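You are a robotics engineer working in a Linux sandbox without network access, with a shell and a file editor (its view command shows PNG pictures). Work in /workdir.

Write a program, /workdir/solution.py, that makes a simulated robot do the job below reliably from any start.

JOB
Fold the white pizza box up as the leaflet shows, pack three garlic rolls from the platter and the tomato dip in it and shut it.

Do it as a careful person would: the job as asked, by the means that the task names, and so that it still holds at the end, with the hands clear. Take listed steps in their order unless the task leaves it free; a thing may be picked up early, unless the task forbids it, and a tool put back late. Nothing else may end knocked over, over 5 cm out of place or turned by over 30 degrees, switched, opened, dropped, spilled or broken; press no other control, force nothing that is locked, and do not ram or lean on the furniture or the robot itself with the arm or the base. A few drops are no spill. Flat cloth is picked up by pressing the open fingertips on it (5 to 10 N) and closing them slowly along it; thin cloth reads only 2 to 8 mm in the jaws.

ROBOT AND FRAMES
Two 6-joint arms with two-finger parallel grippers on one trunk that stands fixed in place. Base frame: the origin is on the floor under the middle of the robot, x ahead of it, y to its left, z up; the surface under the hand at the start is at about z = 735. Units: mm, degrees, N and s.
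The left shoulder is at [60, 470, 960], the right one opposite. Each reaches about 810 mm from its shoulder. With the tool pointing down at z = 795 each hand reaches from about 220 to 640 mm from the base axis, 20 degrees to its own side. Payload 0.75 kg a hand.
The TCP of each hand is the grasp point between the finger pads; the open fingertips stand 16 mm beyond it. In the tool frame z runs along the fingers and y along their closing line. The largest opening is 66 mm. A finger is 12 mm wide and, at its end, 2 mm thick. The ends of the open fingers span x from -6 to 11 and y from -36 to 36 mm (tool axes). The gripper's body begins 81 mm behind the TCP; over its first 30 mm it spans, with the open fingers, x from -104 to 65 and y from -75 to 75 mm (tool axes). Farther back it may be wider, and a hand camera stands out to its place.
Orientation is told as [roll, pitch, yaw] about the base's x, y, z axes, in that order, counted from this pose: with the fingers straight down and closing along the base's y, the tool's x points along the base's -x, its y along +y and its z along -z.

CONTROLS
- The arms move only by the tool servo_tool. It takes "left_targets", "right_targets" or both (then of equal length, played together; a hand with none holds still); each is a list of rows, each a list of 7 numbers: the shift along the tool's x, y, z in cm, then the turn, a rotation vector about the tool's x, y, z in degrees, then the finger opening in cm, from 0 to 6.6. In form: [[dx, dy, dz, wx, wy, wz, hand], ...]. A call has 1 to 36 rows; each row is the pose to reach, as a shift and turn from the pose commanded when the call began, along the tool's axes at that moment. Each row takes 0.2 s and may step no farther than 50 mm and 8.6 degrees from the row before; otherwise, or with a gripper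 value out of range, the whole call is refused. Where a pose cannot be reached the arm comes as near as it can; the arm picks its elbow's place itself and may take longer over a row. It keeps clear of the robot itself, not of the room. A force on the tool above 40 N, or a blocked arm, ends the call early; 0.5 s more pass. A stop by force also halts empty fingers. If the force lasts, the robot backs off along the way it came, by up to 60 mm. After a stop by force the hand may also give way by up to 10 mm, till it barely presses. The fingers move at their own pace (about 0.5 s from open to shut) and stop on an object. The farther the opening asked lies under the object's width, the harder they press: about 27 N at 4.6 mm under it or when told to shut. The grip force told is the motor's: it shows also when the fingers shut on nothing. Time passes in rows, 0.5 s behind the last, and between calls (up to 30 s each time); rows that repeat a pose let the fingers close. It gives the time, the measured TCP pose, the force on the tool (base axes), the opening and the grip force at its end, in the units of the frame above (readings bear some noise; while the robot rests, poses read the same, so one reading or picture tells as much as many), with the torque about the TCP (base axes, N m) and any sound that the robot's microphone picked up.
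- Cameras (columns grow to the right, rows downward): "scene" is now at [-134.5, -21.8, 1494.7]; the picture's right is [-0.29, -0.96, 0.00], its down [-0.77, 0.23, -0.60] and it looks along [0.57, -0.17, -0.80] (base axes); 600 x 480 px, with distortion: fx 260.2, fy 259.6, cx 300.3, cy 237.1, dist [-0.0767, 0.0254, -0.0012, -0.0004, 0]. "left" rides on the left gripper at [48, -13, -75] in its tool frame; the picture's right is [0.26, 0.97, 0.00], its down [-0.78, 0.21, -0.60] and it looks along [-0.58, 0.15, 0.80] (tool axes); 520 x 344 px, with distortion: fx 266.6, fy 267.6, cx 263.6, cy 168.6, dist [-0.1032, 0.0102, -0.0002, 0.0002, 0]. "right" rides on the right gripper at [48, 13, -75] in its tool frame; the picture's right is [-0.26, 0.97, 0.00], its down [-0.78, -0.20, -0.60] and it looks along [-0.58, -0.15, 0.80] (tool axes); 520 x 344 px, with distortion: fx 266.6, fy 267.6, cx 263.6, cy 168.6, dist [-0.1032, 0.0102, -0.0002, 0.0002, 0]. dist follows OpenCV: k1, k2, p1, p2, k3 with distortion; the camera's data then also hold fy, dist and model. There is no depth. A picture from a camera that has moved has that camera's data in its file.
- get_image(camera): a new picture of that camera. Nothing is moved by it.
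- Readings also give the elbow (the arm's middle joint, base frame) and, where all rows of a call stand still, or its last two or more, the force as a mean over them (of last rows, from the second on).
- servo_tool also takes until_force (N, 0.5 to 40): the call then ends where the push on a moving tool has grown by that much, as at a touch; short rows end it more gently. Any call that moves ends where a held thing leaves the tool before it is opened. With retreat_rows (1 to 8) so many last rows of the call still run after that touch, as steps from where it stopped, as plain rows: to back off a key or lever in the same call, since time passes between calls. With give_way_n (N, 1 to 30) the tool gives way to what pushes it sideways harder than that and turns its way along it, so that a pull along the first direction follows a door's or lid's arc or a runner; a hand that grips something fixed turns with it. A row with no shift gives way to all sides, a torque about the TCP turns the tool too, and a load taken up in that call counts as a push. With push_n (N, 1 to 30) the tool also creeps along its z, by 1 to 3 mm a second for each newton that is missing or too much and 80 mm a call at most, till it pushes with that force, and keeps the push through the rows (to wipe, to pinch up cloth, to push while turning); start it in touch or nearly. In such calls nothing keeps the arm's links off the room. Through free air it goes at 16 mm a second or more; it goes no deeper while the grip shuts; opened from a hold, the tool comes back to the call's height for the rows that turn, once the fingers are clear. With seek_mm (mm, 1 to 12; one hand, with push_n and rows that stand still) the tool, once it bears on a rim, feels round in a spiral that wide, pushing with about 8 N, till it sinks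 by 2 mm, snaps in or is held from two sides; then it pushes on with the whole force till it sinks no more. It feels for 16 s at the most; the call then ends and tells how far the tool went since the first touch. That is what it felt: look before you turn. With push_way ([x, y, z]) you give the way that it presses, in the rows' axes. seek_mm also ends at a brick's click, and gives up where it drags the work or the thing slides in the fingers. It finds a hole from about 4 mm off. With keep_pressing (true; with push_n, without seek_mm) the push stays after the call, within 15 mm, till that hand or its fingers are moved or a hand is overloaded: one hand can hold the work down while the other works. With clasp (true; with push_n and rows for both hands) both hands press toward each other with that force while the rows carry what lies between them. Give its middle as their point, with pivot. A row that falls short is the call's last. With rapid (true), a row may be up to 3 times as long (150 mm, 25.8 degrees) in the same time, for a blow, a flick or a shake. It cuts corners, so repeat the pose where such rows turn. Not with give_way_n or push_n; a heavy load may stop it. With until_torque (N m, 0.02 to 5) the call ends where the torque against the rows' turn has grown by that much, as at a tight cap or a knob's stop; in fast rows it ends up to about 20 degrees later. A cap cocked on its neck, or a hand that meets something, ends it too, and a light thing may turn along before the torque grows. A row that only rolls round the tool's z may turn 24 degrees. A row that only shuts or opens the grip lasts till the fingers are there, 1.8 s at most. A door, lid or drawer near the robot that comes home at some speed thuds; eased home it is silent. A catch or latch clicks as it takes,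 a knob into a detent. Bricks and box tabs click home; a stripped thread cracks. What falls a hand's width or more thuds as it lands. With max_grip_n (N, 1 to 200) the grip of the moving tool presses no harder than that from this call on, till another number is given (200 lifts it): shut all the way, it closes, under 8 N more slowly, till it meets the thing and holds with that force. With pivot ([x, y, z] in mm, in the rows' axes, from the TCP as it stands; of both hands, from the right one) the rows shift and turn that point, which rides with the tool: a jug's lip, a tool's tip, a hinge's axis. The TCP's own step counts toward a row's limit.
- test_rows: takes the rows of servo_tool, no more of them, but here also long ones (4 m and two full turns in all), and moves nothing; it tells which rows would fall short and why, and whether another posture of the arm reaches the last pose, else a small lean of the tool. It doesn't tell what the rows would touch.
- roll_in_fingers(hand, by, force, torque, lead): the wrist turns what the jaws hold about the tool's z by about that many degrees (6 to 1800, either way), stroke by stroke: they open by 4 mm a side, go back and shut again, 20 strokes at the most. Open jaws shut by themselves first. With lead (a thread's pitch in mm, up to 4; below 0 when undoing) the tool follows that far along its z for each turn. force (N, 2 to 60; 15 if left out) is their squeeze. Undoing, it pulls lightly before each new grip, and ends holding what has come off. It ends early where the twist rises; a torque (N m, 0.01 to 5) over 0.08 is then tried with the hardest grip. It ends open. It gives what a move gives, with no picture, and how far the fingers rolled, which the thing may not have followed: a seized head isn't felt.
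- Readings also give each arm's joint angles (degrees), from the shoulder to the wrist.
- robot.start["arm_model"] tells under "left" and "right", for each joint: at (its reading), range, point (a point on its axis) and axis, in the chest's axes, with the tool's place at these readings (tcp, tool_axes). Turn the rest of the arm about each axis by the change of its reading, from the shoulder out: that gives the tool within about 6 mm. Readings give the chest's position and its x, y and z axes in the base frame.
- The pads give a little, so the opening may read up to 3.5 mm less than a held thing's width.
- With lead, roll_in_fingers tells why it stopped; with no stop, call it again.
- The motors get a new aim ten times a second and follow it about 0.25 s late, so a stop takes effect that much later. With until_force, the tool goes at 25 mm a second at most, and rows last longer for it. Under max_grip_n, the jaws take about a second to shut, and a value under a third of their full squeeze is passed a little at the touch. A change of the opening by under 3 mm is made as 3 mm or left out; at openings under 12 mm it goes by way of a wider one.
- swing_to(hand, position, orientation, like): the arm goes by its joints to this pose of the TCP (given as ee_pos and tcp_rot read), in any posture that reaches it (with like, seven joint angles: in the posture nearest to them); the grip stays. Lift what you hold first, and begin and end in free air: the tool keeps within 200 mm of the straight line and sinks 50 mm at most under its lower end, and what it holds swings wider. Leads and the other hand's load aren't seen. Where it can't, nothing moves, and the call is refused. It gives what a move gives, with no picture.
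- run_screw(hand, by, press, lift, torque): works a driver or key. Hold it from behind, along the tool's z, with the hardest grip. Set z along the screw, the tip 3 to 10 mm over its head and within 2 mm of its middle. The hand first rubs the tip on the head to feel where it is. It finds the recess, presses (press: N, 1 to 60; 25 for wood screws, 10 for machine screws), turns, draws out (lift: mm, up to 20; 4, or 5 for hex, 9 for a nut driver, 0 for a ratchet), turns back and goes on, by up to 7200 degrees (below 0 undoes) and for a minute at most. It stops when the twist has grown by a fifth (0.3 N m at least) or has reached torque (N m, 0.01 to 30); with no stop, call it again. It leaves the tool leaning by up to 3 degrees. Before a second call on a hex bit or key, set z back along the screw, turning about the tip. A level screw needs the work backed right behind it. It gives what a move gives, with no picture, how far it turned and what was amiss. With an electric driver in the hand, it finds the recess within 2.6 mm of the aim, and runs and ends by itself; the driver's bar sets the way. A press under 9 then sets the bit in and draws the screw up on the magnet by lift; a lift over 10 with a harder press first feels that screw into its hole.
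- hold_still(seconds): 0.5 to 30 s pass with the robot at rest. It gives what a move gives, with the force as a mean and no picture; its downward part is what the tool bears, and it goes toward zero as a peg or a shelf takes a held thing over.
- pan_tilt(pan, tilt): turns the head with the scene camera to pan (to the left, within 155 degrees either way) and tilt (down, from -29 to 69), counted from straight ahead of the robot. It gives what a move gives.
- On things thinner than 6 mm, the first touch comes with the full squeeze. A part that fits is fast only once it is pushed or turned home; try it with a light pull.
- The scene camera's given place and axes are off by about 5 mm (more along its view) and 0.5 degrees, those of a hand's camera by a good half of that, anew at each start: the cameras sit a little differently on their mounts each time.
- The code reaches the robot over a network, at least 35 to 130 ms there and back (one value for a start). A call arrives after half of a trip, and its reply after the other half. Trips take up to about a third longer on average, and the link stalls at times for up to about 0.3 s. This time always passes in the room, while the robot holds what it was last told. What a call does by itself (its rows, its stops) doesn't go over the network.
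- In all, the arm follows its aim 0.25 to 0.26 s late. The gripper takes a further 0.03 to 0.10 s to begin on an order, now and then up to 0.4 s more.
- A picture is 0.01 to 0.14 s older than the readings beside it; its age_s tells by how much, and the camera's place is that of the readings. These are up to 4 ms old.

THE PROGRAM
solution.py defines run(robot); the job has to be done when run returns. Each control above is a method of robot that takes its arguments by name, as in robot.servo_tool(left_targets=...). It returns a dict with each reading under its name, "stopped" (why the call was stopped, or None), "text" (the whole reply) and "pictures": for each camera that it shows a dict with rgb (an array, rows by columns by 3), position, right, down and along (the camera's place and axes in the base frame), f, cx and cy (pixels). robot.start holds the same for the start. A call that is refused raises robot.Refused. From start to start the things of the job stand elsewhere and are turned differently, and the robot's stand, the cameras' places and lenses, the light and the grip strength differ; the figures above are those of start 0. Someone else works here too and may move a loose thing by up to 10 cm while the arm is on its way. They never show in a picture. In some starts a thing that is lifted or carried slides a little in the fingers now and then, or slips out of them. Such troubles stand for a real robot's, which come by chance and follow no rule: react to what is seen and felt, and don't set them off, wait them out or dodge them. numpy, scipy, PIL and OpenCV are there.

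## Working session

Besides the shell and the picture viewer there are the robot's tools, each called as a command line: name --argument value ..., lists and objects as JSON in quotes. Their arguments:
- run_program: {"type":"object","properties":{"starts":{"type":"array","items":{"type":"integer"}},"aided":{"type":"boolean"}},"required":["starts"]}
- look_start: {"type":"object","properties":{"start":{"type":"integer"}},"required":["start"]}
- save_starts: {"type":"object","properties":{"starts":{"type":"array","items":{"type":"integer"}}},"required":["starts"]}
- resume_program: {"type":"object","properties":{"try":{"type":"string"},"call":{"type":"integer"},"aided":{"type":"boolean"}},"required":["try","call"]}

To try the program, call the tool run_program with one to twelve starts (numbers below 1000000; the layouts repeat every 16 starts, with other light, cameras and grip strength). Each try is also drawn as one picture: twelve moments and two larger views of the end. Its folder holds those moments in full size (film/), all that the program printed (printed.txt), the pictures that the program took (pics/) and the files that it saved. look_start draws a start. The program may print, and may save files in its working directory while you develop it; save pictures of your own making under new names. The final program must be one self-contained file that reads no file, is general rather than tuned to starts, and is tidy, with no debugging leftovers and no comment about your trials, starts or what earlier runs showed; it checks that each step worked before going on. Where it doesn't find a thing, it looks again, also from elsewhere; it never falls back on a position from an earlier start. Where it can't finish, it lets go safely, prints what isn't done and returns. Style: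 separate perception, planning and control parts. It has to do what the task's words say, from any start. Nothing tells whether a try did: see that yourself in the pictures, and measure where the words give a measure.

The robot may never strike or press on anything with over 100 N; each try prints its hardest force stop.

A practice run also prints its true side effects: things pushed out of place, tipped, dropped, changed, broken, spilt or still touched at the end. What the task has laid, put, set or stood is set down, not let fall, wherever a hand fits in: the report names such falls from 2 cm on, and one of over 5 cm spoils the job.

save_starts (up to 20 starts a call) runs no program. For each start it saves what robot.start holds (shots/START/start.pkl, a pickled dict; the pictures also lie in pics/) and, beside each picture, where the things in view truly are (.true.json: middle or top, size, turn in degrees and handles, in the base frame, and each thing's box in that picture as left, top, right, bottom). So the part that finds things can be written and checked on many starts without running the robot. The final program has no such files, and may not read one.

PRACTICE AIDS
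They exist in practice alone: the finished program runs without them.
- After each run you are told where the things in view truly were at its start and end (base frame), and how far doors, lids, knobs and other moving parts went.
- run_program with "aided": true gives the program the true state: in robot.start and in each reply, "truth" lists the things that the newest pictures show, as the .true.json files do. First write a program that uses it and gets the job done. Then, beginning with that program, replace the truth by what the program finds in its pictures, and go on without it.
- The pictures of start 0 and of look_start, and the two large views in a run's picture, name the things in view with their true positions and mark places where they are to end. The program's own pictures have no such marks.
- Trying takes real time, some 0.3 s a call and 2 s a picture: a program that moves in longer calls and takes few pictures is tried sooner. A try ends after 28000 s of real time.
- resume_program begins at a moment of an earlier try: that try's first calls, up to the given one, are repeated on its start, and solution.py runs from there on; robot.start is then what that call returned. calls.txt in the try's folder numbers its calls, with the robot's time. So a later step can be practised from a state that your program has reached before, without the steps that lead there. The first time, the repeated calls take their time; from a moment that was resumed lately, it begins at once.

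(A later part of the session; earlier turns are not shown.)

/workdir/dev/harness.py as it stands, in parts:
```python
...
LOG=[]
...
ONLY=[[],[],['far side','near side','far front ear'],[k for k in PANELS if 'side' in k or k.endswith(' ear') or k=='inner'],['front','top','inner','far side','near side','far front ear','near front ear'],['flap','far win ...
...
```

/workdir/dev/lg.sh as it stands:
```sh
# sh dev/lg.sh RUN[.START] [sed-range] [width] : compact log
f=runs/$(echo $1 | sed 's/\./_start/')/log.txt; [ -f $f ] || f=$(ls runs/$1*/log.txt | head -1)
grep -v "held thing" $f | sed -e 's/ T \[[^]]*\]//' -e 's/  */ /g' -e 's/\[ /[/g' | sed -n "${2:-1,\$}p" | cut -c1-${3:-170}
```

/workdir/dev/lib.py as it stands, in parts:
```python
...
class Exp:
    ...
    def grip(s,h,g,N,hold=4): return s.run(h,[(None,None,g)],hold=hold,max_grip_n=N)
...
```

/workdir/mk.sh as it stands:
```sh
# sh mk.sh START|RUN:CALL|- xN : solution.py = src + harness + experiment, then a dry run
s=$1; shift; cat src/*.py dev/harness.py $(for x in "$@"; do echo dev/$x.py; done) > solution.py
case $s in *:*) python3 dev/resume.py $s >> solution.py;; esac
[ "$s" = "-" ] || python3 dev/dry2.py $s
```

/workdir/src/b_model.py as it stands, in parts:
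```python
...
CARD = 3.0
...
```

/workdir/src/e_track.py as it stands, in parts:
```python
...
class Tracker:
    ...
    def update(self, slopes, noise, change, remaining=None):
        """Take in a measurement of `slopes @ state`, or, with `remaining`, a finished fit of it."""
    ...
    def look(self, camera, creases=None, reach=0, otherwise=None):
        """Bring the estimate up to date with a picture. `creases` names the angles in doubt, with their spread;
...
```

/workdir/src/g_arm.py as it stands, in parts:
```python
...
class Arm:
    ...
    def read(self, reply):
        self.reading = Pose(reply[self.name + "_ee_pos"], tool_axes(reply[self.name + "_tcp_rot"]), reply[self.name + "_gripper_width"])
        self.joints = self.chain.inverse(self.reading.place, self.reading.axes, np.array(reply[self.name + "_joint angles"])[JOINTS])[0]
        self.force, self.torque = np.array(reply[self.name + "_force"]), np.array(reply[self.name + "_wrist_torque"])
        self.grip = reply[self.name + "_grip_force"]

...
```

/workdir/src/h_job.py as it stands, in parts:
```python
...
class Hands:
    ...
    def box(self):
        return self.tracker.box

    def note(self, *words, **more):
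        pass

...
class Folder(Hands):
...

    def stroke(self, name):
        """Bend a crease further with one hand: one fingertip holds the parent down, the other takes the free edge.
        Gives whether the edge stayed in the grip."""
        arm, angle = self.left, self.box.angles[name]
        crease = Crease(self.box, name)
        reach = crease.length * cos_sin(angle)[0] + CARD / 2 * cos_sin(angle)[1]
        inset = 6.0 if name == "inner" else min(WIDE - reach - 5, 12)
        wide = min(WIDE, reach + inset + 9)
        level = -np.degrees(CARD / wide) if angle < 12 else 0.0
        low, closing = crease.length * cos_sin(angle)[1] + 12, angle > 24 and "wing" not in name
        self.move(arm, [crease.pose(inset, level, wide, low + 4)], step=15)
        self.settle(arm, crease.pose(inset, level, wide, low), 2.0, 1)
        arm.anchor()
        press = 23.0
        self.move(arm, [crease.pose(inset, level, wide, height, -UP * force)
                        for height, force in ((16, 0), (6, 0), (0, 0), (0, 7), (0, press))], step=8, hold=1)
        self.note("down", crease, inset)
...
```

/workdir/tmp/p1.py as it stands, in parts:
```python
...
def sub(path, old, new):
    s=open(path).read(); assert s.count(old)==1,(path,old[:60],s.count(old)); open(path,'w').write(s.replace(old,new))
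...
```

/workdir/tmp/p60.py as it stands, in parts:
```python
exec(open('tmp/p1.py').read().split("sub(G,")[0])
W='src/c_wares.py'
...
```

```bash
cd /workdir && for r in 047.51 045.46 045.39; do echo == $r; sh dev/lg.sh $r | sed -n '/hover near wing/,/hover far wing/p' | cut -c1-150; done
```

```text
== 047.51
278 547s hover near wing fit 39 0.58 d(-6,5,0) | (398,308,0) 
281 552s down tip [-70 -213 6] F [0 2 28] g 66/0 | (398,308,0) 
282 553s squeeze tip [-76 -214 5] F [-5 4 27] g 57/8 | (397,308,0) 
284 558s lean 12 p27 tip [-76 -213 5] F [-4 2 22] g 35/0 | (397,308,0) 
287 562s set fit 67 0.91 d(-8,2,1) | (401,306,0) 
290 567s down tip [-69 -214 5] F [-2 1 28] g 66/0 | (401,306,0) 
291 569s squeeze tip [-71 -214 5] F [-5 0 25] g 62/6 | (400,306,0) 
293 574s lean 12 p30 tip [-72 -214 5] F [0 -2 22] g 39/0 | (399,306,0) 
296 578s set fit 63 0.85 d(-8,2,1) | (401,305,0) 
299 584s down tip [-71 -216 6] F [1 -2 27] g 66/0 | (401,305,0) 
300 585s squeeze tip [-76 -216 5] F [-3 -1 26] g 59/6 | (400,305,0) 
302 590s lean 12 p28 tip [-77 -216 5] F [-2 -2 23] g 37/0 | (400,305,0) 
305 594s set fit 70 0.96 d(-8,1,1) | (402,305,0) 
308 600s down tip [-69 -220 6] F [1 -2 24] g 66/0 | (402,305,0) 
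309 602s squeeze tip [-75 -219 5] F [-4 3 24] g 57/6 | (402,304,0) 
311 606s lean 12 p28 tip [-74 -219 5] F [-2 1 22] g 37/0 | (401,304,0) 
314 610s set fit 61 0.84 d(-8,2,0) | (404,303,1) 
317 615s down tip [-74 -215 5] F [1 0 34] g 66/0 | (404,303,1) 
318 617s squeeze tip [-77 -215 4] F [-3 3 28] g 58/7 | (403,302,0) 
320 621s lean 12 p23 tip [-77 -215 5] F [-5 4 28] g 46/15 | (403,302,0) Wn=15
321 623s lean 20 p21 tip [-77 -215 5] F [-6 6 28] g 46/14 | (403,302,0) Wn=24
322 626s lean 28 p20 tip [-80 -215 5] F [-7 7 26] g 42/16 | (403,302,0) Wn=30
325 630s set fit 69 0.96 d(-8,1,0) | (406,301,1) Wn=10
328 636s down tip [-73 -218 5] F [1 -4 29] g 66/0 | (406,301,1) Wn=10
329 638s squeeze tip [-77 -218 5] F [-1 -1 22] g 48/7 | (405,300,0) Wn=10
330 640s lean 18 p25 tip [-77 -217 5] F [-6 3 28] g 46/11 | (405,300,0) Wn=33
331 642s lean 36 p22 tip [-81 -217 5] F [-8 6 29] g 41/11 | (405,300,0) Wn=51
332 644s lean 52 p21 tip [-80 -218 5] F [-8 6 26] g 41/13 | (405,300,0) Wn=64
335 650s set fit 70 0.97 d(-7,1,0) | (410,298,0) Wn=31
338 655s hover far wing fit 41 0.84 d(-7,2,1) | (410,298,0) Wn=31
== 045.46
288 544s hover near wing fit 50 0.85 d(1,-3,-1) | (390,314,1) 
291 549s down tip [-67 -218 2] F [1 -3 26] g 65/0 | (390,314,1) 
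292 551s squeeze tip [-67 -218 2] F [-3 -1 25] g 64/5 | (389,314,1) 
294 556s lean 12 p30 tip [-64 -219 3] F [1 -2 23] g 40/0 | (388,314,0) 
297 560s set fit 67 1.00 d(-0,-5,0) | (389,315,0) 
300 565s down tip [-64 -220 2] F [0 0 24] g 66/0 | (389,315,0) 
301 567s squeeze tip [-64 -220 2] F [-2 0 25] g 63/6 | (388,315,0) 
303 571s lean 12 p29 tip [-65 -219 3] F [1 -2 22] g 40/0 | (388,315,0) 
306 575s set fit 62 0.95 d(-1,-5,0) | (389,315,0) 
309 581s down tip [-67 -220 2] F [3 -3 25] g 66/0 | (389,315,0) 
310 582s squeeze tip [-67 -220 3] F [-1 -2 26] g 63/6 | (388,315,0) 
312 586s lean 12 p26 tip [-68 -220 3] F [-2 2 27] g 52/14 | (387,315,0) Wn=16
313 588s lean 20 p28 tip [-69 -220 3] F [0 -1 24] g 37/0 | (386,315,0) Wn=2
316 593s set fit 64 0.98 d(-1,-5,-0) | (387,316,0) Wn=2
319 598s down tip [-67 -221 2] F [1 -2 22] g 66/0 | (387,316,0) Wn=2
320 600s squeeze tip [-67 -221 2] F [-1 0 21] g 54/6 | (386,316,0) Wn=2
322 604s lean 12 p30 tip [-67 -221 3] F [-2 2 27] g 53/14 | (386,316,0) Wn=20
323 606s lean 20 p28 tip [-67 -221 3] F [-4 4 30] g 52/15 | (386,316,0) Wn=30
324 608s lean 28 p27 tip [-78 -221 3] F [-6 6 27] g 42/10 | (387,316,0) Wn=34
327 613s set fit 61 0.98 d(-1,-5,0) | (391,314,0) Wn=12
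330 618s down tip [-65 -217 2] F [0 2 26] g 66/0 | (391,313,0) Wn=12
331 620s squeeze tip [-65 -217 2] F [2 -2 22] g 54/11 | (391,313,0) Wn=12
332 622s lean 18 p27 tip [-65 -217 3] F [-1 1 26] g 52/12 | (391,313,0) Wn=34
333 624s lean 36 p26 tip [-75 -216 3] F [-5 3 28] g 41/11 | (391,313,0) Wn=50
334 626s lean 52 p19 tip [-74 -217 3] F [-12 11 33] g 42/12 | (391,313,0) Wn=66
337 631s set fit 64 1.00 d(-0,-5,-0) | (393,314,1) Wn=31
340 636s hover far wing fit 41 0.85 d(1,-5,-1) | (393,314,1) Wn=31
394 742s hover near wing fit 31 0.53 d(1,-3,-0) !Wn=6 | (388,318,0) Wf=98 Wn=31
397 747s down tip [-64 -217 2] F [2 -3 26] g 66/0 | (388,318,0) Wf=98 Wn=31
398 749s squeeze tip [-65 -217 2] F [2 -4 21] g 49/2 | (385,318,0) Wf=98 Wn=31
399 751s lean 18 p29 tip [-66 -217 3] F [1 -2 24] g 36/0 | (385,318,0) Wf=98 Wn=67
402 755s set fit 62 0.95 d(1,-5,-0) | (386,319,0) Wf=98 Wn=33
405 760s inspect fit 133 0.76 d(1,-5,-0) | (386,319,0) Wf~98 Wn~33
408 766s hold tip [0 -311 4] F [1 -1 24] g 0/25 | (386,319,0) Wf=98 Wn=33
412 775s push fit 128 0.75 d(1,-5,-0) !Wn=31 | (386,319,0) Wf=98 Wn=133
413 776s press tip [-28 -211 20] F [-2 0 4] g 30/1 | (386,319,0) Wf=98 Wn=153
414 777s press tip [-27 -209 12] F [-1 1 5] g 30/0 | (386,319,0) Wf=98 Wn=165
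415 778s press tip [-27 -209 10] F [-2 0 4] g 30/0 | (386,319,0) Wf=98 Wn=170
416 779s press tip [-26 -209 8] F [-2 1 6] g 30/0 | (386,319,0) Wf=98 Wn=172
417 780s press tip [-26 -209 8] F [-2 2 12] g 30/1 | (386,319,0) Wf=98 Wn=172
423 794s inspect fit 119 0.84 d(1,-5,-0) | (386,320,0) Wf=98 Wn=100
425 798s hover flap fit 50 0.94 d(1,-5,-0) | (386,320,0) Wf=98 Wn=100
428 803s down tip [1 -281 2] F [1 0 24] g 65/0 | (386,320,0) Wf=98 Wn=100
429 804s squeeze tip [1 -281 2] F [2 -1 26] g 57/6 | (386,319,0) Wf=98 Wn=100
431 809s lean 12 p23 tip [1 -280 2] F [1 0 31] g 42/0 | (386,318,0) Wf=98 Wn=100
434 813s set fit 52 0.96 d(1,-4,-0) | (386,320,0) Wf=98 Wn=100
437 818s down tip [-1 -280 2] F [1 -2 23] g 66/0 | (386,320,0) Wf=98 Wn=100
438 820s squeeze tip [-1 -280 2] F [3 -4 24] g 54/9 | (386,320,0) Wf=98 Wn=100
440 824s lean 12 p25 tip [-1 -280 3] F [2 -5 25] g 53/13 | (386,320,0) P=19 Wf=98 Wn=100
441 826s lean 20 p30 tip [-3 -291 3] F [3 -9 18] g 43/8 | (387,324,0) P=25 Wf=98 Wn=100
442 828s lean 28 p29 tip [-3 -292 3] F [8 -12 25] g 42/14 | (387,324,0) P=32 Wf=98 Wn=100
445 833s set fit 51 0.98 d(1,-5,-1) | (387,329,0) P=10 Wf=98 Wn=100
448 838s down tip [-3 -280 2] F [4 -5 25] g 66/0 | (387,329,0) P=10 Wf=98 Wn=100
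449 840s squeeze tip [-2 -279 2] F [2 -2 26] g 54/13 | (386,328,0) P=10 Wf=98 Wn=100
450 842s lean 18 p23 tip [-2 -279 3] F [4 -5 27] g 52/12 | (386,328,0) P=36 Wf=98 Wn=100
451 844s lean 36 p27 tip [0 -291 4] F [4 -8 19] g 42/7 | (387,332,-1) P=50 Wf=98 Wn=100
452 846s lean 52 p29 tip [-1 -290 4] F [3 -9 23] g 41/10 | (387,335,-1) P=66 Wf=98 Wn=100
455 851s set fit 49 0.98 d(0,-6,-0) | (386,338,-1) P=30 Wf=98 Wn=100
458 857s down tip [-2 -279 2] F [3 -2 27] g 59/1 | (386,338,-1) P=30 Wf=98 Wn=100
459 859s squeeze tip [-2 -279 2] F [1 1 30] g 38/6 | (386,338,-1) P=51 Wf=98 Wn=100
460 861s lean 18 p20 tip [-2 -278 3] F [2 0 27] g 25/0 | (386,337,-1) P=86 Wf=98 Wn=100
461 864s close tip [-2 -278 3] F [5 -4 26] g 14/0 | (386,337,-1) P=101 Wf=98 Wn=100
464 868s set fit 48 0.87 d(1,-5,0) | (384,342,-1) P=52 Wf=98 Wn=100
## 6 raise the back wall and the lid n=465 t=870
467 874s inspect fit 149 0.77 d(2,-4,-0) | (384,342,-1) P~52
470 882s pinch tip [-78 8 23] F [1 0 3] g 2/33 | (382,342,0) P~52
471 885s carried tip [-80 7 23] F [-1 3 8] g 2/33 | (383,204,0) P~52
474 890s inspect fit 170 0.83 d(1,-2,-0) | (383,204,0) P~52
477 896s hold tip [-1 64 55] F [-1 4 26] g 0/25 | (383,204,0) P~52
479 899s over flap fit 65 0.79 d(2,-3,-0) | (383,204,0) P=52
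481 906s pinch tip [2 -295 14] F [-1 -1 2] g 2/14 | (383,204,0) P=56
482 910s lifted tip [1 -196 191] F [-6 -6 -2] g 2/15 | (383,203,0 z4 t3) L=10 P=23
484 914s let tip [2 -307 125] F [3 2 -2] g 46/0 | (383,202,0) P=45
485 917s under tip [-5 -250 54] F [-3 -3 0] g 66/0 | (383,202,0) P=45
486 925s up tip [0 -29 224] F [-3 -5 0] g 66/0 | (383,202,0) L=16 P=45
491 936s inspect fit 128 0.66 d(0,-3,-0) | (383,203,0) B=33 P~45
## 7 pack the rolls and the dip n=491 t=936
493 943s inspect fit 164 0.76 d(0,-3,-0) | (383,203,0) B=33
496 951s pinch tip [-79 8 23] F [-1 -2 8] g 2/33 | (381,203,0) B=33
497 957s carried tip [-78 12 24] F [-4 -3 4] g 2/33 | (418,-16,-90) B=33
500 963s inspect fit 130 0.67 d(-1,-4,-0) | (418,-16,-90) B=33
503 969s over box fit 94 0.68 d(-0,-4,-0) | (418,-16,-90) B=33
504 969s inside [] outside [3, 1] tip [-398 -101 202] F [1 2 0] g 66/0 | (418,-16,-90) B=33
507 973s food [442. -222. 747.] moved 4 tip [213 25 126] F [0 0 1] g 66/0 | (418,-16,-90) B=33
509 975s food [441. -223. 747.] moved 1 tip [207 25 63] F [-1 1 1] g 66/0 | (418,-16,-90) B=33
513 982s grip tip [207 21 16] F [0 1 2] g 42/4 | (418,-16,-90) B=33
516 986s over slot fit 44 0.70 d(-0,-4,-0) | (418,-16,-90) B=33
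519 991s down tip [34 -29 7] F [1 -1 2] g 42/4 | (418,-16,-90) B=33
522 995s over box fit 101 0.71 d(0,-2,-1) | (414,-18,-91) B=33
523 995s inside [[30.0, -28.0]] outside [2, 1] tip [-399 -105 202] F [1 1 -1] g 66/0 | (414,-18,-91) B=33
526 999s food [408. -296. 747.] moved 3 tip [282 -3 124] F [-1 0 2] g 66/0 | (414,-18,-91) B=33
528 1001s food [409. -297. 747.] moved 1 tip [277 -3 58] F [-1 1 1] g 66/0 | (414,-18,-91) B=33
532 1008s grip tip [279 2 17] F [0 -1 1] g 40/4 | (414,-18,-91) B=33
535 1013s over slot fit 37 0.62 d(0,-2,-1) | (414,-18,-91) B=33
538 1018s down tip [-29 31 8] F [3 -3 3] g 40/5 | (414,-18,-91) B=33
541 1022s over box fit 101 0.73 d(1,-2,-0) | (416,-18,-92) B=33
542 1022s inside [[-26.0, 24.0], [28.0, -28.0]] outside [1, 1] tip [-397 -114 203] F [0 -1 0] g 66/0 | (416,-18,-92) B=33
545 1027s food [376. -368. 747.] moved 4 tip [354 -28 122] F [0 0 2] g 66/0 | (416,-18,-92) B=33
547 1029s food [375. -369. 747.] moved 1 tip [347 -26 57] F [-1 1 1] g 66/0 | (416,-18,-92) B=33
551 1036s grip tip [352 -30 17] F [0 -2 2] g 40/4 | (416,-18,-92) B=33
554 1042s over slot fit 27 0.73 d(1,-2,-0) | (416,-18,-92) B=33
556 1046s down tip [-28 -26 9] F [1 -1 0] g 40/4 | (416,-18,-92) B=33
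559 1052s over box fit 103 0.74 d(1,-2,-0) | (416,-18,-92) B=33
560 1052s inside [[-26.0, 26.0], [-26.0, -32.0], [30.0, -28.0]] outside [0, 1] tip [-398 -114 203] F [1 0 0] g 66/0 | (416,-18,-92) B=33
563 1058s food [342. -440. 747.] moved 0 tip [424 -63 121] F [1 1 1] g 66/0 | (416,-18,-92) B=33
565 1059s food [342. -440. 747.] moved 0 tip [423 -63 57] F [-1 1 1] g 66/0 | (416,-18,-92) B=33
569 1066s grip tip [424 -61 16] F [0 0 2] g 40/4 | (416,-18,-92) B=33
572 1073s over slot fit 91 0.76 d(2,-3,-0) | (416,-18,-92) B=33
575 1078s down tip [33 27 8] F [2 -1 3] g 40/5 | (416,-18,-92) B=33
578 1083s over box fit 105 0.76 d(1,-2,-0) | (418,-20,-92) B=32
579 1083s inside [[-28.0, 26.0], [-28.0, -32.0], [28.0, -30.0], [31.0, 25.0]] outside [0, 0] tip [-400 -116 203] F [-1 0 0] g 66/0 | (418,-20,-92) B=3
## 8 shut the lid n=580 t=1087
582 1090s inspect fit 127 0.68 d(1,-3,-0) | (418,-20,-92) B=32 P~45 Wf~98 Wn=100
585 1098s pinch tip [-80 9 22] F [1 1 4] g 2/33 | (418,-19,-92) B=32 P~45 Wf~98 Wn=100
586 1104s carried tip [-79 6 22] F [1 0 6] g 2/33 | (381,205,0) B=34 P~45 Wf~98 Wn=100
589 1110s inspect fit 153 0.71 d(1,-2,-0) | (381,205,0) B=34 P~45 Wf~98 Wn=100
592 1116s hold tip [0 65 55] F [-1 3 27] g 0/26 | (381,205,0) B=34 P~45 Wf~98 Wn~100
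593 1119s behind tip [-4 -239 87] F [-3 -1 2] g 0/26 | (381,205,0) B~34 P=45 Wf=98 Wn=100
594 1126s over tip [-3 -21 105] F [-1 -3 4] g 0/26 | (381,205,0) B=90 L=52 P=45 Wf=98 Wn=100
596 1130s low tip [-5 -29 84] F [1 3 1] g 0/26 | (381,205,0) B=90 L=62 P=45 Wf=98 Wn=100
599 1136s astride tip [1 51 105] F [3 -2 0] g 66/0 | (381,205,0) B=90 L=66 P=45 Wf=98 Wn=100
601 1139s stop tip [1 -87 42] F [-2 -2 2] g 0/26 | (381,205,0) B=90 L=66 P=45 Wf=98 Wn=100
602 1143s flap tip [2 38 92] F [1 3 3] g 41/1 | (381,205,0) B=86 L=72 P=110 Wf=98 Wn~100
603 1144s tuck tip [2 41 80] F [1 2 2] g 41/1 | (380,205,0) B=86 L=78 P=110 Wf=98 Wn~100
604 1146s tuck tip [1 44 66] F [2 2 2] g 41/1 | (380,205,0) B=87 L=83 P=110 Wf=98 Wn~100
605 1149s open tip [1 55 75] F [-1 1 1] g 59/0 | (381,206,0) B=87 L=82 P=93 Wf=98 Wn~100
606 1150s press tip [0 52 61] F [2 0 2] g 51/0 | (381,207,0) B=88 L=90 P=89 Wf=98 Wn~100
607 1153s press tip [-1 52 56] F [-1 1 17] g 51/1 | (381,207,0) B=88 L=93 P=87 Wf~98 Wn=100
612 1163s inspect fit 134 0.73 d(-1,-2,-0) | (381,207,0) B~88 L=93 P=87 Wf=98 Wn=100
613 1163s DONE tip [-76 62 143] F [2 -2 0] g 66/0 | (381,207,0) F=90 T=94 I=85 B=88 L=93 P=87 Sf=90 Eff=90 Ebf~90 Wf~98 Sn=90 Efn~90 Ebn=90 Wn=100
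== 045.39
274 517s hover near wing fit 55 0.89 d(-6,-3,-0) | (395,314,0) 
277 521s down tip [-74 -217 2] F [1 -2 30] g 66/0 | (395,314,0) 
278 523s squeeze tip [-74 -217 2] F [0 -3 31] g 65/8 | (394,314,0) 
280 527s lean 12 p26 tip [-76 -216 2] F [0 -1 25] g 52/12 | (394,314,0) Wn=16
281 529s lean 20 p29 tip [-75 -216 2] F [2 -3 22] g 37/0 | (392,315,0) Wn=4
284 534s set fit 63 0.94 d(-7,-6,1) | (393,316,-1) Wn=4
287 538s down tip [-71 -222 2] F [2 -5 27] g 66/0 | (393,316,-1) Wn=4
288 540s squeeze tip [-72 -221 2] F [-2 -3 31] g 63/6 | (391,316,-1) Wn=4
290 544s lean 12 p25 tip [-72 -221 2] F [-2 0 26] g 53/14 | (390,316,-1) Wn=19
291 547s lean 20 p25 tip [-75 -220 3] F [-2 0 27] g 49/14 | (390,316,-1) Wn=28
292 549s lean 28 p23 tip [-82 -220 3] F [-7 3 28] g 42/13 | (390,316,-1) Wn=35
295 553s set fit 58 0.94 d(-6,-6,0) | (394,317,0) Wn=13
298 558s down tip [-74 -222 2] F [2 -3 24] g 66/0 | (394,317,0) Wn=13
299 560s squeeze tip [-71 -222 2] F [-2 -2 26] g 58/9 | (391,316,-1) Wn=13
300 562s lean 18 p28 tip [-71 -223 3] F [0 -3 20] g 46/0 | (390,317,-1) Wn=13
303 567s set fit 60 0.91 d(-6,-6,1) | (391,318,-1) Wn=13
306 572s down tip [-71 -222 2] F [4 -4 27] g 66/0 | (391,318,-1) Wn=13
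307 573s squeeze tip [-74 -221 2] F [0 -4 27] g 58/8 | (388,317,-1) Wn=13
308 576s lean 18 p27 tip [-74 -220 3] F [3 -4 19] g 43/0 | (387,317,-1) Wn=15
311 580s set fit 65 0.97 d(-6,-6,-0) | (387,318,-1) Wn=15
314 585s down tip [-72 -222 2] F [1 -2 25] g 66/0 | (387,318,-1) Wn=15
315 587s squeeze tip [-71 -223 2] F [-3 1 24] g 52/14 | (385,317,-2) Wn=15
316 589s lean 18 p23 tip [-71 -223 2] F [-4 5 28] g 50/12 | (385,317,-2) Wn=41
317 591s lean 36 p23 tip [-77 -222 4] F [-7 4 27] g 42/10 | (385,317,-2) Wn=60
318 593s lean 52 p17 tip [-80 -223 4] F [-12 11 31] g 40/10 | (386,317,-2) Wn=73
321 598s set fit 55 0.89 d(-5,-6,1) | (389,317,-1) Wn=34
324 603s hover far wing fit 36 0.75 d(-5,-5,1) | (389,317,-1) Wn=34
371 691s hover near wing fit 27 0.48 REJECTED d(-4,-4,-0) !Wn=2 | (359,327,1) Wf=100 Wn=34
 SHORT 374 ['stroke:1385', 'ease_up:1450', 'stand_up:1491'] left n: row 6 (row 6: the arm would meet the robot's body; short by 17.0 mm and 2.0 degree
374 694s down tip [-70 -219 3] F [-1 0 9] g 66/0 | (359,327,1) Wf=100 Wn=34
 SHORT 375 ['pressing:1397', 'stroke:1409', 'ease_up:1450'] left n: row 1 (row 1: the arm would meet the robot's body; short by 19.0 mm and 2.0 degree
375 695s squeeze tip [-71 -220 2] F [-3 1 12] g 58/4 | (358,326,0) Wf=100 Wn=34
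377 700s lean 12 p28 tip [-74 -220 2] F [-2 0 25] g 31/2 | (357,327,0) Wf=100 Wn=64
380 703s set fit 60 0.95 d(-4,-5,-0) | (360,326,1) Wf=100 Wn=34
384 710s inspect fit 148 0.76 d(-6,-3,0) | (360,326,1) Wf~100 Wn~34
387 718s pinch tip [-87 6 23] F [1 0 1] g 2/33 | (357,327,1) Wf~100 Wn~34
388 719s carried tip [-87 6 23] F [-3 2 11] g 2/32 | (397,316,-1) Wf~100 Wn~34
391 725s inspect fit 149 0.76 d(-6,-2,0) | (397,316,-1) Wf~100 Wn~34
393 728s inspect fit 149 0.85 d(-6,-2,0) | (397,316,-1) Wf~100 Wn~34
396 734s hold tip [-3 -308 5] F [0 -4 26] g 0/24 | (397,316,-1) Wf=100 Wn=34
400 743s push fit 124 0.74 d(-7,-2,0) !Wn=32 | (399,316,-1) Wf=100 Wn=141
401 744s press tip [-36 -209 19] F [-3 0 3] g 30/1 | (399,316,-1) Wf=100 Wn=154
402 745s press tip [-34 -209 12] F [-1 0 4] g 30/0 | (399,316,-1) Wf=100 Wn=165
403 746s press tip [-33 -207 8] F [-2 0 4] g 30/0 | (399,316,-1) Wf=100 Wn=172
404 747s press tip [-33 -207 8] F [-2 -1 9] g 30/0 | (399,316,-1) Wf=100 Wn=172
405 748s press tip [-33 -207 8] F [-2 1 15] g 30/1 | (399,316,-1) Wf=100 Wn=172
411 761s inspect fit 119 0.83 d(-5,-4,0) | (399,316,-1) Wf=100 Wn=100
413 765s hover flap fit 49 0.96 d(-6,-4,-0) | (399,316,-1) Wf=100 Wn=100
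416 770s down tip [-7 -281 2] F [3 -4 21] g 66/0 | (399,316,-1) Wf=100 Wn=100
417 772s squeeze tip [-7 -281 2] F [3 -5 23] g 54/8 | (399,316,-1) Wf=100 Wn=100
419 775s lean 12 p28 tip [-8 -281 3] F [7 -10 23] g 53/14 | (399,316,-1) P=18 Wf=100 Wn=100
420 777s lean 20 p28 tip [-8 -282 3] F [8 -10 24] g 51/13 | (399,316,-1) P=28 Wf=100 Wn=100
421 779s lean 28 p29 tip [-9 -288 3] F [7 -10 22] g 45/12 | (399,318,-1) P=34 Wf=100 Wn=100
424 784s set fit 47 0.94 d(-7,-4,1) | (399,325,-2) P=12 Wf=100 Wn=100
427 789s down tip [-3 -280 2] F [4 -5 23] g 65/0 | (399,325,-2) P=12 Wf=100 Wn=100
428 790s squeeze tip [-3 -280 2] F [2 -1 23] g 55/12 | (399,325,-2) P=12 Wf=100 Wn=100
429 792s lean 18 p24 tip [-3 -279 3] F [6 -6 28] g 53/12 | (399,325,-2) P=35 Wf=100 Wn=100
430 794s lean 36 p28 tip [-4 -287 3] F [6 -7 19] g 44/8 | (399,328,-2) P=52 Wf=100 Wn=100
431 796s lean 52 p30 tip [-2 -291 4] F [7 -9 22] g 41/12 | (400,333,-3) P=64 Wf=100 Wn=100
434 801s set fit 45 0.92 d(-7,-4,1) | (399,334,-3) P=29 Wf=100 Wn=100
437 807s down tip [-3 -279 2] F [5 -7 25] g 58/0 | (399,334,-3) P=29 Wf=100 Wn=100
438 808s squeeze tip [-3 -278 2] F [4 -7 26] g 49/13 | (399,334,-3) P=30 Wf=100 Wn=100
439 810s lean 18 p23 tip [-4 -280 3] F [6 -9 24] g 44/10 | (399,334,-3) P=54 Wf=100 Wn=100
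440 812s lean 36 p26 tip [-5 -284 3] F [6 -8 22] g 30/0 | (399,335,-3) P=89 Wf=100 Wn=100
441 815s close tip [-5 -283 3] F [7 -10 23] g 24/0 | (398,336,-3) P=98 Wf=100 Wn=100
444 820s set fit 49 0.96 d(-6,-3,1) | (397,341,-3) P=51 Wf=100 Wn=100
## 6 raise the back wall and the lid n=445 t=822
447 825s inspect fit 151 0.76 d(-6,-2,1) | (397,341,-3) P~51
450 833s pinch tip [-86 6 23] F [-1 1 3] g 2/33 | (393,339,-3) P~51
451 836s carried tip [-86 6 23] F [-1 2 3] g 2/32 | (391,202,-1) P~51
454 842s inspect fit 159 0.78 d(-5,-1,-0) | (391,202,-1) P~51
457 848s hold tip [-5 65 54] F [-5 1 25] g 0/25 | (391,202,-1) P~51
459 851s over flap fit 73 0.80 d(-5,-1,-0) | (391,202,-1) P=50
461 857s pinch tip [-5 -295 15] F [-2 -1 1] g 2/14 | (391,202,-1) P=57
462 861s lifted tip [-5 -194 190] F [-5 -7 -1] g 2/14 | (391,202,-1) L=13 P=23
464 865s let tip [-4 -308 122] F [3 2 -1] g 46/0 | (391,202,-1) P=47
465 868s under tip [-8 -254 51] F [-2 -3 1] g 66/0 | (391,202,-1) P=47
466 876s up tip [-6 -29 220] F [-4 -6 0] g 66/0 | (392,202,-1) L=16 P=47
471 887s inspect fit 137 0.69 d(-5,-2,-0) | (392,203,-1) B=33 P~44
## 7 pack the rolls and the dip n=471 t=887
473 893s inspect fit 159 0.74 d(-5,-2,-0) | (392,203,-1) B=33
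476 901s pinch tip [-86 8 25] F [1 2 5] g 2/33 | (391,203,-1) B=33
477 907s carried tip [-80 6 25] F [-5 -4 4] g 2/33 | (424,-19,-91) B=33
480 912s inspect fit 140 0.73 d(-3,-3,0) | (424,-19,-91) B=33
483 919s over box fit 97 0.69 d(-3,-2,0) | (424,-19,-91) B=33
484 919s inside [] outside [3, 1] tip [-397 -113 203] F [0 4 0] g 66/0 | (424,-19,-91) B=33
487 923s food [472. -260. 747.] moved 3 tip [246 52 125] F [-1 1 1] g 66/0 | (424,-19,-91) B=33
489 924s food [473. -261. 747.] moved 1 tip [240 51 62] F [-1 1 1] g 66/0 | (424,-19,-91) B=33
493 931s grip tip [243 52 14] F [1 0 3] g 41/4 | (424,-19,-91) B=33
496 936s over slot fit 43 0.69 d(-3,-2,0) | (424,-19,-91) B=33
499 940s down tip [32 -31 8] F [0 -1 1] g 41/4 | (424,-19,-91) B=33
502 944s over box fit 98 0.70 d(-3,-2,-0) | (423,-19,-91) B=33
503 944s inside [[30.0, -28.0]] outside [2, 1] tip [-398 -113 203] F [0 1 -1] g 66/0 | (423,-19,-91) B=33
506 948s food [398. -292. 747.] moved 1 tip [277 -22 127] F [-1 1 1] g 66/0 | (423,-19,-91) B=33
508 950s food [399. -293. 747.] moved 1 tip [276 -21 61] F [-1 0 1] g 66/0 | (423,-19,-91) B=33
512 957s grip tip [274 -20 17] F [1 -1 2] g 41/4 | (423,-19,-91) B=33
515 962s over slot fit 36 0.61 d(-2,-2,-0) | (423,-19,-91) B=33
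518 966s down tip [-29 23 8] F [6 -4 5] g 41/4 | (423,-19,-91) B=33
521 970s over box fit 85 0.62 d(-3,-2,-0) | (424,-19,-91) B=33
522 970s inside [[-27.0, 24.0], [30.0, -28.0]] outside [2, 1] tip [-398 -114 203] F [0 0 1] g 66/0 | (424,-19,-91) B=33
525 975s food [324. -324. 747.] moved 1 tip [311 -98 126] F [1 1 1] g 66/0 | (424,-19,-91) B=33
527 976s food [327. -325. 747.] moved 3 tip [307 -101 61] F [0 1 2] g 66/0 | (424,-19,-91) B=33
531 983s grip tip [308 -94 17] F [0 1 3] g 42/4 | (424,-19,-91) B=33
535 989s over slot fit 155 0.92 d(-3,-2,-0) | (424,-19,-91) B=33
538 994s down tip [-26 -35 8] F [5 -4 3] g 42/4 | (424,-19,-91) B=33
541 999s over box fit 97 0.68 d(-3,-2,-0) | (424,-19,-91) B=33
542 999s inside [[-24.0, -35.0], [-30.0, 26.0], [32.0, -28.0]] outside [0, 1] tip [-398 -114 203] F [-1 0 0] g 66/0 | (424,-19,-91) B=33
545 1003s food [544. -228. 747.] moved 2 tip [211 124 129] F [0 1 1] g 66/0 | (424,-19,-91) B=33
547 1005s food [546. -228. 747.] moved 2 tip [210 119 63] F [0 1 1] g 66/0 | (424,-19,-91) B=33
551 1012s grip tip [208 123 15] F [1 -1 2] g 41/5 | (424,-19,-91) B=33
554 1017s over slot fit 70 0.68 d(-2,-2,-0) | (424,-19,-91) B=33
556 1021s down tip [30 23 11] F [1 -2 2] g 41/5 | (428,-19,-90) B=33
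559 1027s over box fit 96 0.70 d(-3,-2,0) | (430,-19,-90) B=32
560 1027s inside [[-23.0, -35.0], [-29.0, 27.0], [31.0, -27.0], [28.0, 24.0]] outside [1, 0] tip [-400 -113 204] F [0 0 -1] g 66/0 | (430,-19,-90) B=3
## 8 shut the lid n=561 t=1030
563 1033s inspect fit 134 0.68 d(-3,-3,1) | (430,-19,-90) B=32 P~44 Wf~100 Wn=100
566 1041s pinch tip [-80 7 24] F [-3 -1 3] g 2/33 | (430,-18,-90) B=32 P~44 Wf~100 Wn=100
567 1047s carried tip [-85 10 24] F [0 0 10] g 2/33 | (385,202,-1) B=32 P~44 Wf~100 Wn=100
570 1053s inspect fit 142 0.67 d(-5,-1,-0) | (385,202,-1) B=32 P~44 Wf~100 Wn=100
573 1059s hold tip [-6 66 54] F [-5 1 28] g 0/26 | (385,202,-1) B=32 P~44 Wf~100 Wn~100
574 1062s behind tip [-5 -243 85] F [-2 -1 1] g 0/26 | (386,202,-1) B~32 P=44 Wf=100 Wn=100
575 1068s over tip [-6 -21 104] F [-3 -4 2] g 0/26 | (386,202,-1) B=90 L=52 P=44 Wf=100 Wn=100
577 1072s low tip [-8 -31 83] F [2 4 3] g 0/26 | (386,204,-1) B=90 L=64 P=44 Wf=100 Wn=100
580 1078s astride tip [-7 52 106] F [2 -2 0] g 66/0 | (386,204,-1) B=90 L=65 P=44 Wf=100 Wn=100
582 1082s stop tip [-7 -87 42] F [-2 -4 2] g 0/26 | (386,204,-1) B=90 L=65 P=44 Wf=100 Wn=100
583 1085s flap tip [-5 41 91] F [1 2 2] g 41/1 | (386,203,-1) B=86 L=74 P=104 Wf=100 Wn~100
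584 1086s tuck tip [-6 45 79] F [1 3 2] g 41/2 | (385,202,-1) B=86 L=78 P=104 Wf=100 Wn~100
585 1088s tuck tip [-6 46 65] F [0 4 2] g 41/1 | (384,202,-1) B=87 L=84 P=105 Wf=100 Wn~100
586 1090s open tip [-5 59 74] F [-2 2 0] g 57/0 | (385,202,-1) B=87 L=83 P=93 Wf=100 Wn~100
587 1092s press tip [-6 55 61] F [2 0 1] g 51/0 | (385,203,-1) B=88 L=90 P=89 Wf=100 Wn~100
588 1095s press tip [-9 56 50] F [0 1 7] g 50/0 | (385,203,-1) B=88 L=95 P=85 Wf~100 Wn=100
593 1104s inspect fit 146 0.68 d(-4,-1,-0) | (385,203,-1) B~88 L=95 P=85 Wf=100 Wn=100
594 1104s DONE tip [-82 66 143] F [2 -2 0] g 66/0 | (385,203,-1) F=90 T=95 I=85 B=88 L=95 P=85 Sf=90 Eff=90 Ebf~90 Wf~100 Sn=90 Efn~90 Ebn=90 Wn=100
```

```bash
cd /workdir && cat dev/x22.py dev/resume.py; grep -n "def do_steps" -A16 dev/harness.py; grep -n "def guarded" -A32 dev/harness.py; grep -n "def note" -A22 dev/harness.py | cut -c1-220; sed -n 274,282p runs/047_start51/calls.txt
```

```text
@guarded
def run(D):
    D.only=ONLY[4]
    def show(tag):
        t=D.R.truth; say(tag,'(%.0f %.0f %.0f z%.0f t%.0f)'%(t.x,t.y,t.yaw,t.z,t.tilt),' '.join('%s%s%.1f/%.1f'%(ABBR[n],'=' if n in t.fresh else '~',t.angles[n],D.box.angles[n]) for n in (*SIDES,'near back ear','far back ear')),'tip',D.box.local(D.right.pose.tip()))
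    D.rise(D.right,90)
    hold=D.hold_floor
    def held(): hold(); show('HELD')
    D.hold_floor=held
    pinch=D.pinch_home; n=[0]
    def spoil():
        n[0]+=1
        if n[0]>1: return pinch()
        for thickness, opening in ((26, 26), (21, 19), (17, 13)): D.move(D.left,[astride_front(D.box,thickness,opening)],step=12,hold=3); D.note('part')
        return False
    D.pinch_home=spoil
    do_steps(D,4,5)
import sys,glob,pickle,json,numpy as np
run,n=sys.argv[1].split(':'); n=int(n); d=(glob.glob('runs/'+run.replace('.','_start')) or glob.glob('runs/'+run+'*'))[0]; N=int(d.split('start')[1].split('_')[0])
F=pickle.load(open(d+'/fits.pkl','rb'))
if 'snaps' in F: R=F['snaps'][n]
else:
    f=[f for f in F['fits'] if f[0]<=n and f[10]][-1]; st=F['state'].copy(); st[:3]=f[7][:3]
    R=dict(state=st.tolist(),doubt=F['doubt'].tolist(),angles={k:float(v) for k,v in f[7][3].items()})
R['n']=n; R['model']=json.loads(json.dumps(pickle.load(open(f'shots/{N%16}/start.pkl','rb'))['arm_model'],default=lambda a:a.tolist()))
print('RESUME=',repr(R))
95:def do_steps(D,first=0,last=9):
96-    for i,(name,step) in list(enumerate(steps_of(D,D.start)))[first:last]:
97-        D.only=ONLY[i]; say('## %d %s n=%d t=%.0f'%(i,name,D.R.n,D.R.time))
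98-        try: step()
99-        except (Failed,D.R.Refused) as e:
100-            D.only=None; D.let_go(); D.note('FAILED %s: %s'%(name,e)); return
101-    D.only=None; D.R.get_image(camera='scene'); D.note('DONE')
86:def guarded(f):
87-    def run(robot):
88-        D=Dev(robot)
89-        try: f(D)
90-        except Exception:
91-            import traceback; traceback.print_exc(file=sys.stdout if not D.dry else sys.stderr)
92-        finally: D.save()
93-    return run
94-ONLY=[[],[],['far side','near side','far front ear'],[k for k in PANELS if 'side' in k or k.endswith(' ear') or k=='inner'],['front','top','inner','far side','near side','far front ear','near front ear'],['flap','far wing','near wing'],['back','lid','flap'],['back'],['back','lid','flap','far wing','near wing']]
95-def do_steps(D,first=0,last=9):
96-    for i,(name,step) in list(enumerate(steps_of(D,D.start)))[first:last]:
97-        D.only=ONLY[i]; say('## %d %s n=%d t=%.0f'%(i,name,D.R.n,D.R.time))
98-        try: step()
99-        except (Failed,D.R.Refused) as e:
100-            D.only=None; D.let_go(); D.note('FAILED %s: %s'%(name,e)); return
101-    D.only=None; D.R.get_image(camera='scene'); D.note('DONE')
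73:    def note(s,tag,crease=None,inset=0,arm=None):
74-        arm=arm or s.left; t=s.R.truth; b=s.box; line='%3d %3.0fs %s'%(s.R.n,s.R.time,tag)
75-        if s.new:
76-            s.new=False; f=s.fits[-1]; line+=' fit %d %.2f%s d(%.0f,%.0f,%.0f)'%(f[8],f[9],'' if f[10] else ' REJECTED',b.x-t.x,b.y-t.y,b.yaw-t.yaw)
77-            for k,v in t.angles.items():
78-                if k in t.fresh and abs(v-b.angles[k])>6: line+=' !%s=%.0f'%(ABBR[k],b.angles[k])
79-        else:
80-            A=t.axes.T; p=t.local(arm.pose.tip(crease.inner if crease else 0))
81-            line+=' tip %s F %s T %s g %.0f/%.0f'%(p.round().astype(int),(A@arm.force).round().astype(int),(A@arm.torque).round(1),arm.reading.opening,arm.grip)
82-        say(line,'|',fmt(t,s.only))
83-    def save(s):
84-        open('log.txt','w').write('\n'.join(LOG)+'\n'); print(LOG[-1] if LOG else '')
85-        s.R.snaps[s.R.n]=s.R.snap(); s.R.save(); pickle.dump(dict(events=s.events,snaps=s.R.snaps,first=RESUME['n'] if 'RESUME' in globals() else 0,fits=s.fits,state=s.tracker.state,doubt=s.tracker.doubt),open('fits.p
86-def guarded(f):
87-    def run(robot):
88-        D=Dev(robot)
89-        try: f(D)
90-        except Exception:
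91-            import traceback; traceback.print_exc(file=sys.stdout if not D.dry else sys.stderr)
92-        finally: D.save()
93-    return run
94-ONLY=[[],[],['far side','near side','far front ear'],[k for k in PANELS if 'side' in k or k.endswith(' ear') or k=='inner'],['front','top','inner','far side','near side','far front ear','near front ear'],['flap','far 
95-def do_steps(D,first=0,last=9):
274 539.1 s servo_tool
275 542.4 s servo_tool
276 542.8 s get_image
277 547.0 s servo_tool
278 547.1 s get_image
279 548.8 s servo_tool
280 549.7 s servo_tool
281 551.8 s servo_tool
282 553.4 s servo_tool
```

```bash
cd /workdir && cat > tmp/p61.py <<'E'
exec(open('tmp/p1.py').read().split("sub(G,")[0])
sub(H,'''    def stroke(self, name):
        """Bend a crease further with one hand: one fingertip holds the parent down, the other takes the free edge.
        Gives whether the edge stayed in the grip."""''','''    def stroke(self, name, tilt=0.0):
        """Bend a crease further with one hand: one fingertip holds the parent down, the other takes the free edge.
        The hand starts with `tilt` beyond level. Gives whether the edge stayed in the grip."""''')
sub(H,'''level = -np.degrees(CARD / wide) if angle < 12 else 0.0''','''level = tilt - np.degrees(CARD / wide) if angle < 12 else 0.0''')
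E
python3 tmp/p61.py
cat > dev/x23.py <<'E'
TILT=-2.5
@guarded
def run(D):
    D.only=ONLY[5]
    for k in range(2):
        D.stroke('near wing',TILT); D.tracker.look("left", {'near wing': 12}, 20); D.note('set')
        if D.box.angles['near wing']>5: break
    print('\n'.join(LOG))
E
sh mk.sh 047.51:278 x23 2>&1 | tail -3
```

```text
  !! 8 [('lift', 1474), ('pressing', 1468)] {'left table': 0}
  !! 9 [('insist', 1262), ('<genexpr>', 1262)] {'left table': 5}
dry ok 10 calls
```

resume_program --try "047_start51" --call 278 --aided true

```text
start 51: the program ran to its end; ended at 578 s after 18 calls; force stops 0; side effects: none; picture: runs/061_start51/film.png
truly, at the start (base frame, mm): white pizza box middle [389.0, 79.0, 736.0], turned -159.0 degrees; garlic roll middle [288.0, -295.0, 760.0], turned 174.0 degrees; white pizza box inside top [390.0, 78.0, 738.0], turned -159.0 degrees; garlic roll middle [447.0, -312.0, 760.0], turned -106.0 degrees; garlic roll middle [368.0, -304.0, 760.0], turned -146.0 degrees; tomato dip middle [527.0, -321.0, 760.0], turned -96.0 degrees; white pizza box right side middle [288.0, 41.0, 736.0], turned to -0.0 degrees (shut 90.0, open 0.0); white pizza box right back ear middle [326.0, -59.0, 736.0], turned to 0.0 degrees (shut 90.0, open 0.0); white pizza box back wall middle [428.0, -22.0, 736.0], turned to -0.0 degrees (shut 90.0, open 0.0); platter middle [407.0, -308.0, 741.0], turned -96.0 degrees; white pizza box right lid wing middle [374.0, -156.0, 736.0], turned to 0.0 degrees (shut 90.0, open 0.0); white pizza box right front ear middle [251.0, 142.0, 736.0], turned to -0.0 degrees (shut 90.0, open 0.0); white pizza box lid middle [464.0, -118.0, 736.0], turned to 0.0 degrees (shut 90.0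, open 0.0); white pizza box front wall middle [351.0, 181.0, 736.0], turned to -0.0 degrees (shut 90.0, open 0.0); white pizza box left side middle [491.0, 117.0, 736.0], turned to -0.0 degrees (shut 90.0, open 0.0); white pizza box left back ear middle [528.0, 17.0, 736.0], turned to 0.0 degrees (shut 90.0, open 0.0)
truly, at the end (base frame, mm): white pizza box middle [426.0, 314.0, 737.0], turned -176.0 degrees; garlic roll middle [288.0, -295.0, 760.0], turned 174.0 degrees; white pizza box inside top [426.0, 312.0, 738.0], turned -176.0 degrees; garlic roll middle [447.0, -312.0, 760.0], turned -106.0 degrees; garlic roll middle [368.0, -304.0, 760.0], turned -146.0 degrees; tomato dip middle [527.0, -321.0, 760.0], turned -96.0 degrees; white pizza box right lid wing middle [342.0, 93.0, 737.0], turned to 0.0 degrees (shut 90.0, open 0.0); white pizza box lid middle [439.0, 103.0, 736.0], turned to 0.0 degrees (shut 90.0, open 0.0); white pizza box right back ear middle [379.0, 231.0, 762.0], turned to 87.5 degrees (shut 90.0, open 0.0); white pizza box lid flap middle [446.0, 5.0, 737.0], turned to 0.7 degrees (shut 90.0, open 0.0); white pizza box back wall middle [433.0, 206.0, 737.0], turned to -0.0 degrees (shut 90.0, open 0.0); white pizza box right side middle [345.0, 308.0, 763.0], turned to 91.4 degrees (shut 90.0, open 0.0); white pizza box left back ear middle [482.0, 239.0, 762.0], turned to 89.6 degrees (shut 90.0, open 0.0); white pizza box left lid wing middle [537.0, 106.0, 737.0], turned to 0.2 degrees (shut 90.0, open 0.0); platter middle [407.0, -308.0, 741.0], turned -96.0 degrees; white pizza box left side middle [506.0, 319.0, 763.0], turned to 91.3 degrees (shut 90.0, open 0.0)
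truly, parts that move: white pizza box right side turns from 90 (shut) to 0 (open) degrees: -0 at the start, -0 to 161.8 on the way, 91.4 at the end; white pizza box right back ear turns from 90 (shut) to 0 (open) degrees: 0 at the start, -78.9 to 161.3 on the way, 87.5 at the end; white pizza box back wall turns from 90 (shut) to 0 (open) degrees: -0 at the start, -7.4 to 0.5 on the way, -0 at the end; white pizza box right lid wing turns from 90 (shut) to 0 (open) degrees: 0 at the start, 0 to 0.2 on the way, 0 at the end; white pizza box right front ear turns from 90 (shut) to 0 (open) degrees: -0 at the start, -78.9 to 160.5 on the way, 89.6 at the end; white pizza box lid turns from 90 (shut) to 0 (open) degrees: 0 at the start, -0.1 to 6.7 on the way, 0 at the end; white pizza box front wall turns from 90 (shut) to 0 (open) degrees: -0 at the start, -0.1 to 90.5 on the way, 89.5 at the end; white pizza box left side turns from 90 (shut) to 0 (open) degrees: -0 at the start, -0 to 161.5 on the way, 91.3 at the end
281 552s down tip [ -70 -213    9] F [-2  5 32] T [ 0.1  1.1 -0.3] g 66/0 | (398,308,0) 
282 553s squeeze tip [ -87 -214    6] F [-7  4 29] T [ 0.   0.8 -0. ] g 48/3 | (398,308,0) 
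284 557s lean 12 p21 tip [ -94 -213    5] F [-8  5 24] T [ 0.1 -0.1 -0. ] g 19/0 | (400,307,0) 
287 562s set fit 64 0.94 d(-8,2,1) | (411,310,2) 
290 567s down tip [ -70 -215    8] F [-2  4 34] T [ 0.1  1.2 -0.3] g 66/0 | (411,310,2) 
291 569s squeeze tip [ -90 -215    6] F [-7  5 29] T [ 0.1  0.9 -0.1] g 45/3 | (411,310,2) 
293 574s lean 12 p22 tip [ -96 -215    5] F [-8  4 21] T [ 0.1 -0.1  0. ] g 14/0 | (414,309,2) 
296 578s set fit 63 0.95 d(-9,1,0) | (426,314,4) 
296 578s set fit 63 0.95 d(-9,1,0) | (426,314,4)
```

```bash
cd /workdir && cat > tmp/g3.py <<'E'
import re,glob,numpy as np,pickle
rows=[]
for f in sorted(glob.glob('runs/04[4-7]_*/log.txt')):
    L=open(f).read().split('\n'); cur=None; pend=None
    for l in L:
        if l.startswith('## 6'): break
        m=re.search(r'hover (\w+(?: side| wing)?)',l)
        if m: cur=m.group(1)
        if not cur: continue
        key={'near side':'Sn','far side':'Sf','near wing':'Wn','far wing':'Wf','flap':'P','inner':'I'}[cur]
        def ang(): 
            a=re.search(r' '+key+r'[=~](-?\d+)',l.split('|')[1]); return int(a.group(1)) if a else 0
        def vals():
            v=[np.array(x.split(),float) for x in re.findall(r'\[([^\]]*)\]',l)]; g=re.search(r'g (\d+)/(\d+)',l); return v,int(g.group(1)),int(g.group(2))
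        out={'Sn':(-1,0),'Wn':(-1,0),'Sf':(1,0),'Wf':(1,0),'P':(0,-1),'I':(0,1)}[key]; ax=np.cross((*out,0),(0,0,1))
        if 's down tip' in l:
            v,o,g=vals(); pend=dict(run=f[5:-8],key=key,a0=ang(),z=v[0][2],Fz=v[1][2],T=v[2]@ax,top=0)
        elif pend and 's squeeze' in l:
            v,o,g=vals(); pend.update(T2=v[2]@ax,Fz2=v[1][2],o2=o,z2=v[0][2])
        elif pend and re.search(r's lean',l):
            pend['top']=max(pend['top'],ang())
        elif pend and re.search(r's set ',l):
            pend['a1']=ang(); rows.append(pend); pend=None
pickle.dump(rows,open('tmp/strokes.pkl','wb'))
for key in ('Sn','Sf','I','Wn','Wf','P'):
    R=[r for r in rows if r['key']==key and r['a0']<3 and 'T2' in r]
    R.sort(key=lambda r:r['T']/r['Fz'])
    print(key,len(R),' '.join('%s%.0f'%('X' if r['top']<14 else 'x' if r['top']<24 else '',1000*r['T']/r['Fz']) for r in R))
print()
for key in ('Sn','Sf','Wn','Wf','P'):
    R=[r for r in rows if r['key']==key and 3<=r['a0']<24 and 'T2' in r]
    R.sort(key=lambda r:r['T']/r['Fz'])
    print(key,len(R),' '.join('%s%.0f'%('X' if r['a1']<r['a0']+4 else 'x' if r['a1']<24 else '',1000*r['T']/r['Fz']) for r in R))
E
python3 tmp/g3.py
```

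```text
Sn 41 -33 -33 -33 -32 -21 -18 -15 24 x28 29 X30 30 30 30 x30 x31 32 32 32 33 33 33 33 34 34 35 X35 x35 35 35 35 35 36 36 36 36 36 36 37 37 38
Sf 39 x-38 -35 -35 -35 -35 -35 -33 -33 x-33 -31 -31 X-30 X-30 -27 -25 -24 -21 -19 -19 -19 -19 -18 -14 x-13 x-13 -9 -8 -8 -7 13 27 x28 X30 31 31 31 32 32 32
I 65 -22 X-4 5 X7 9 X9 10 X14 X14 18 X18 X21 21 X22 X24 24 27 28 X28 X29 X30 30 30 30 30 31 31 31 31 X32 32 32 X32 32 X32 X32 32 X33 X33 X33 X33 33 33 33 X33 34 34 35 X35 35 X35 x35 35 35 35 X35 X36 X36 36 36 x36 X36 36 X38 38
Wn 41 -29 -17 -12 X-9 4 X4 X8 14 x17 17 x27 x28 x29 29 30 30 X31 x31 32 32 x32 32 x32 x32 x32 32 33 x33 x33 X33 x34 x35 x35 35 x35 x35 35 X36 X36 X37 39
Wf 30 x-32 -32 -32 -31 X-25 -21 -19 x-19 -15 -9 x-8 -4 -4 4 12 14 15 20 21 22 24 x27 x29 30 31 32 x32 33 36 36
P 29 -36 x-33 -33 -26 -22 -21 -12 -11 -10 -9 x0 0 13 17 21 24 28 28 28 28 29 x30 31 32 X32 33 X33 35 35

Sn 36 -33 -32 -30 -28 -23 -11 -4 23 25 28 28 29 32 32 32 32 32 32 32 33 33 34 35 35 35 35 35 35 35 35 36 36 36 36 37 38
Sf 36 -38 -36 -33 -33 -33 -32 -31 -31 -31 -30 -30 -29 -29 -29 -28 -27 -25 -23 -15 -13 -12 -12 -4 -4 0 4 7 8 15 20 29 30 31 31 32 32
Wn 37 -38 -36 -36 -35 -35 -35 -33 -33 -32 -31 x22 24 27 30 30 30 30 x30 x32 32 32 x32 32 X32 X33 33 33 33 x34 35 36 36 x36 37 x37 X37 38
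Wf 26 -39 -33 -32 -32 -32 -31 -30 -29 -27 -25 -24 -19 -12 -12 -8 0 4 5 5 17 25 27 27 29 31 33
P 27 -38 -36 -33 -30 -30 -29 -29 -28 -26 -25 -24 -24 -18 -8 14 27 27 27 28 29 30 30 31 33 33 33 35
```

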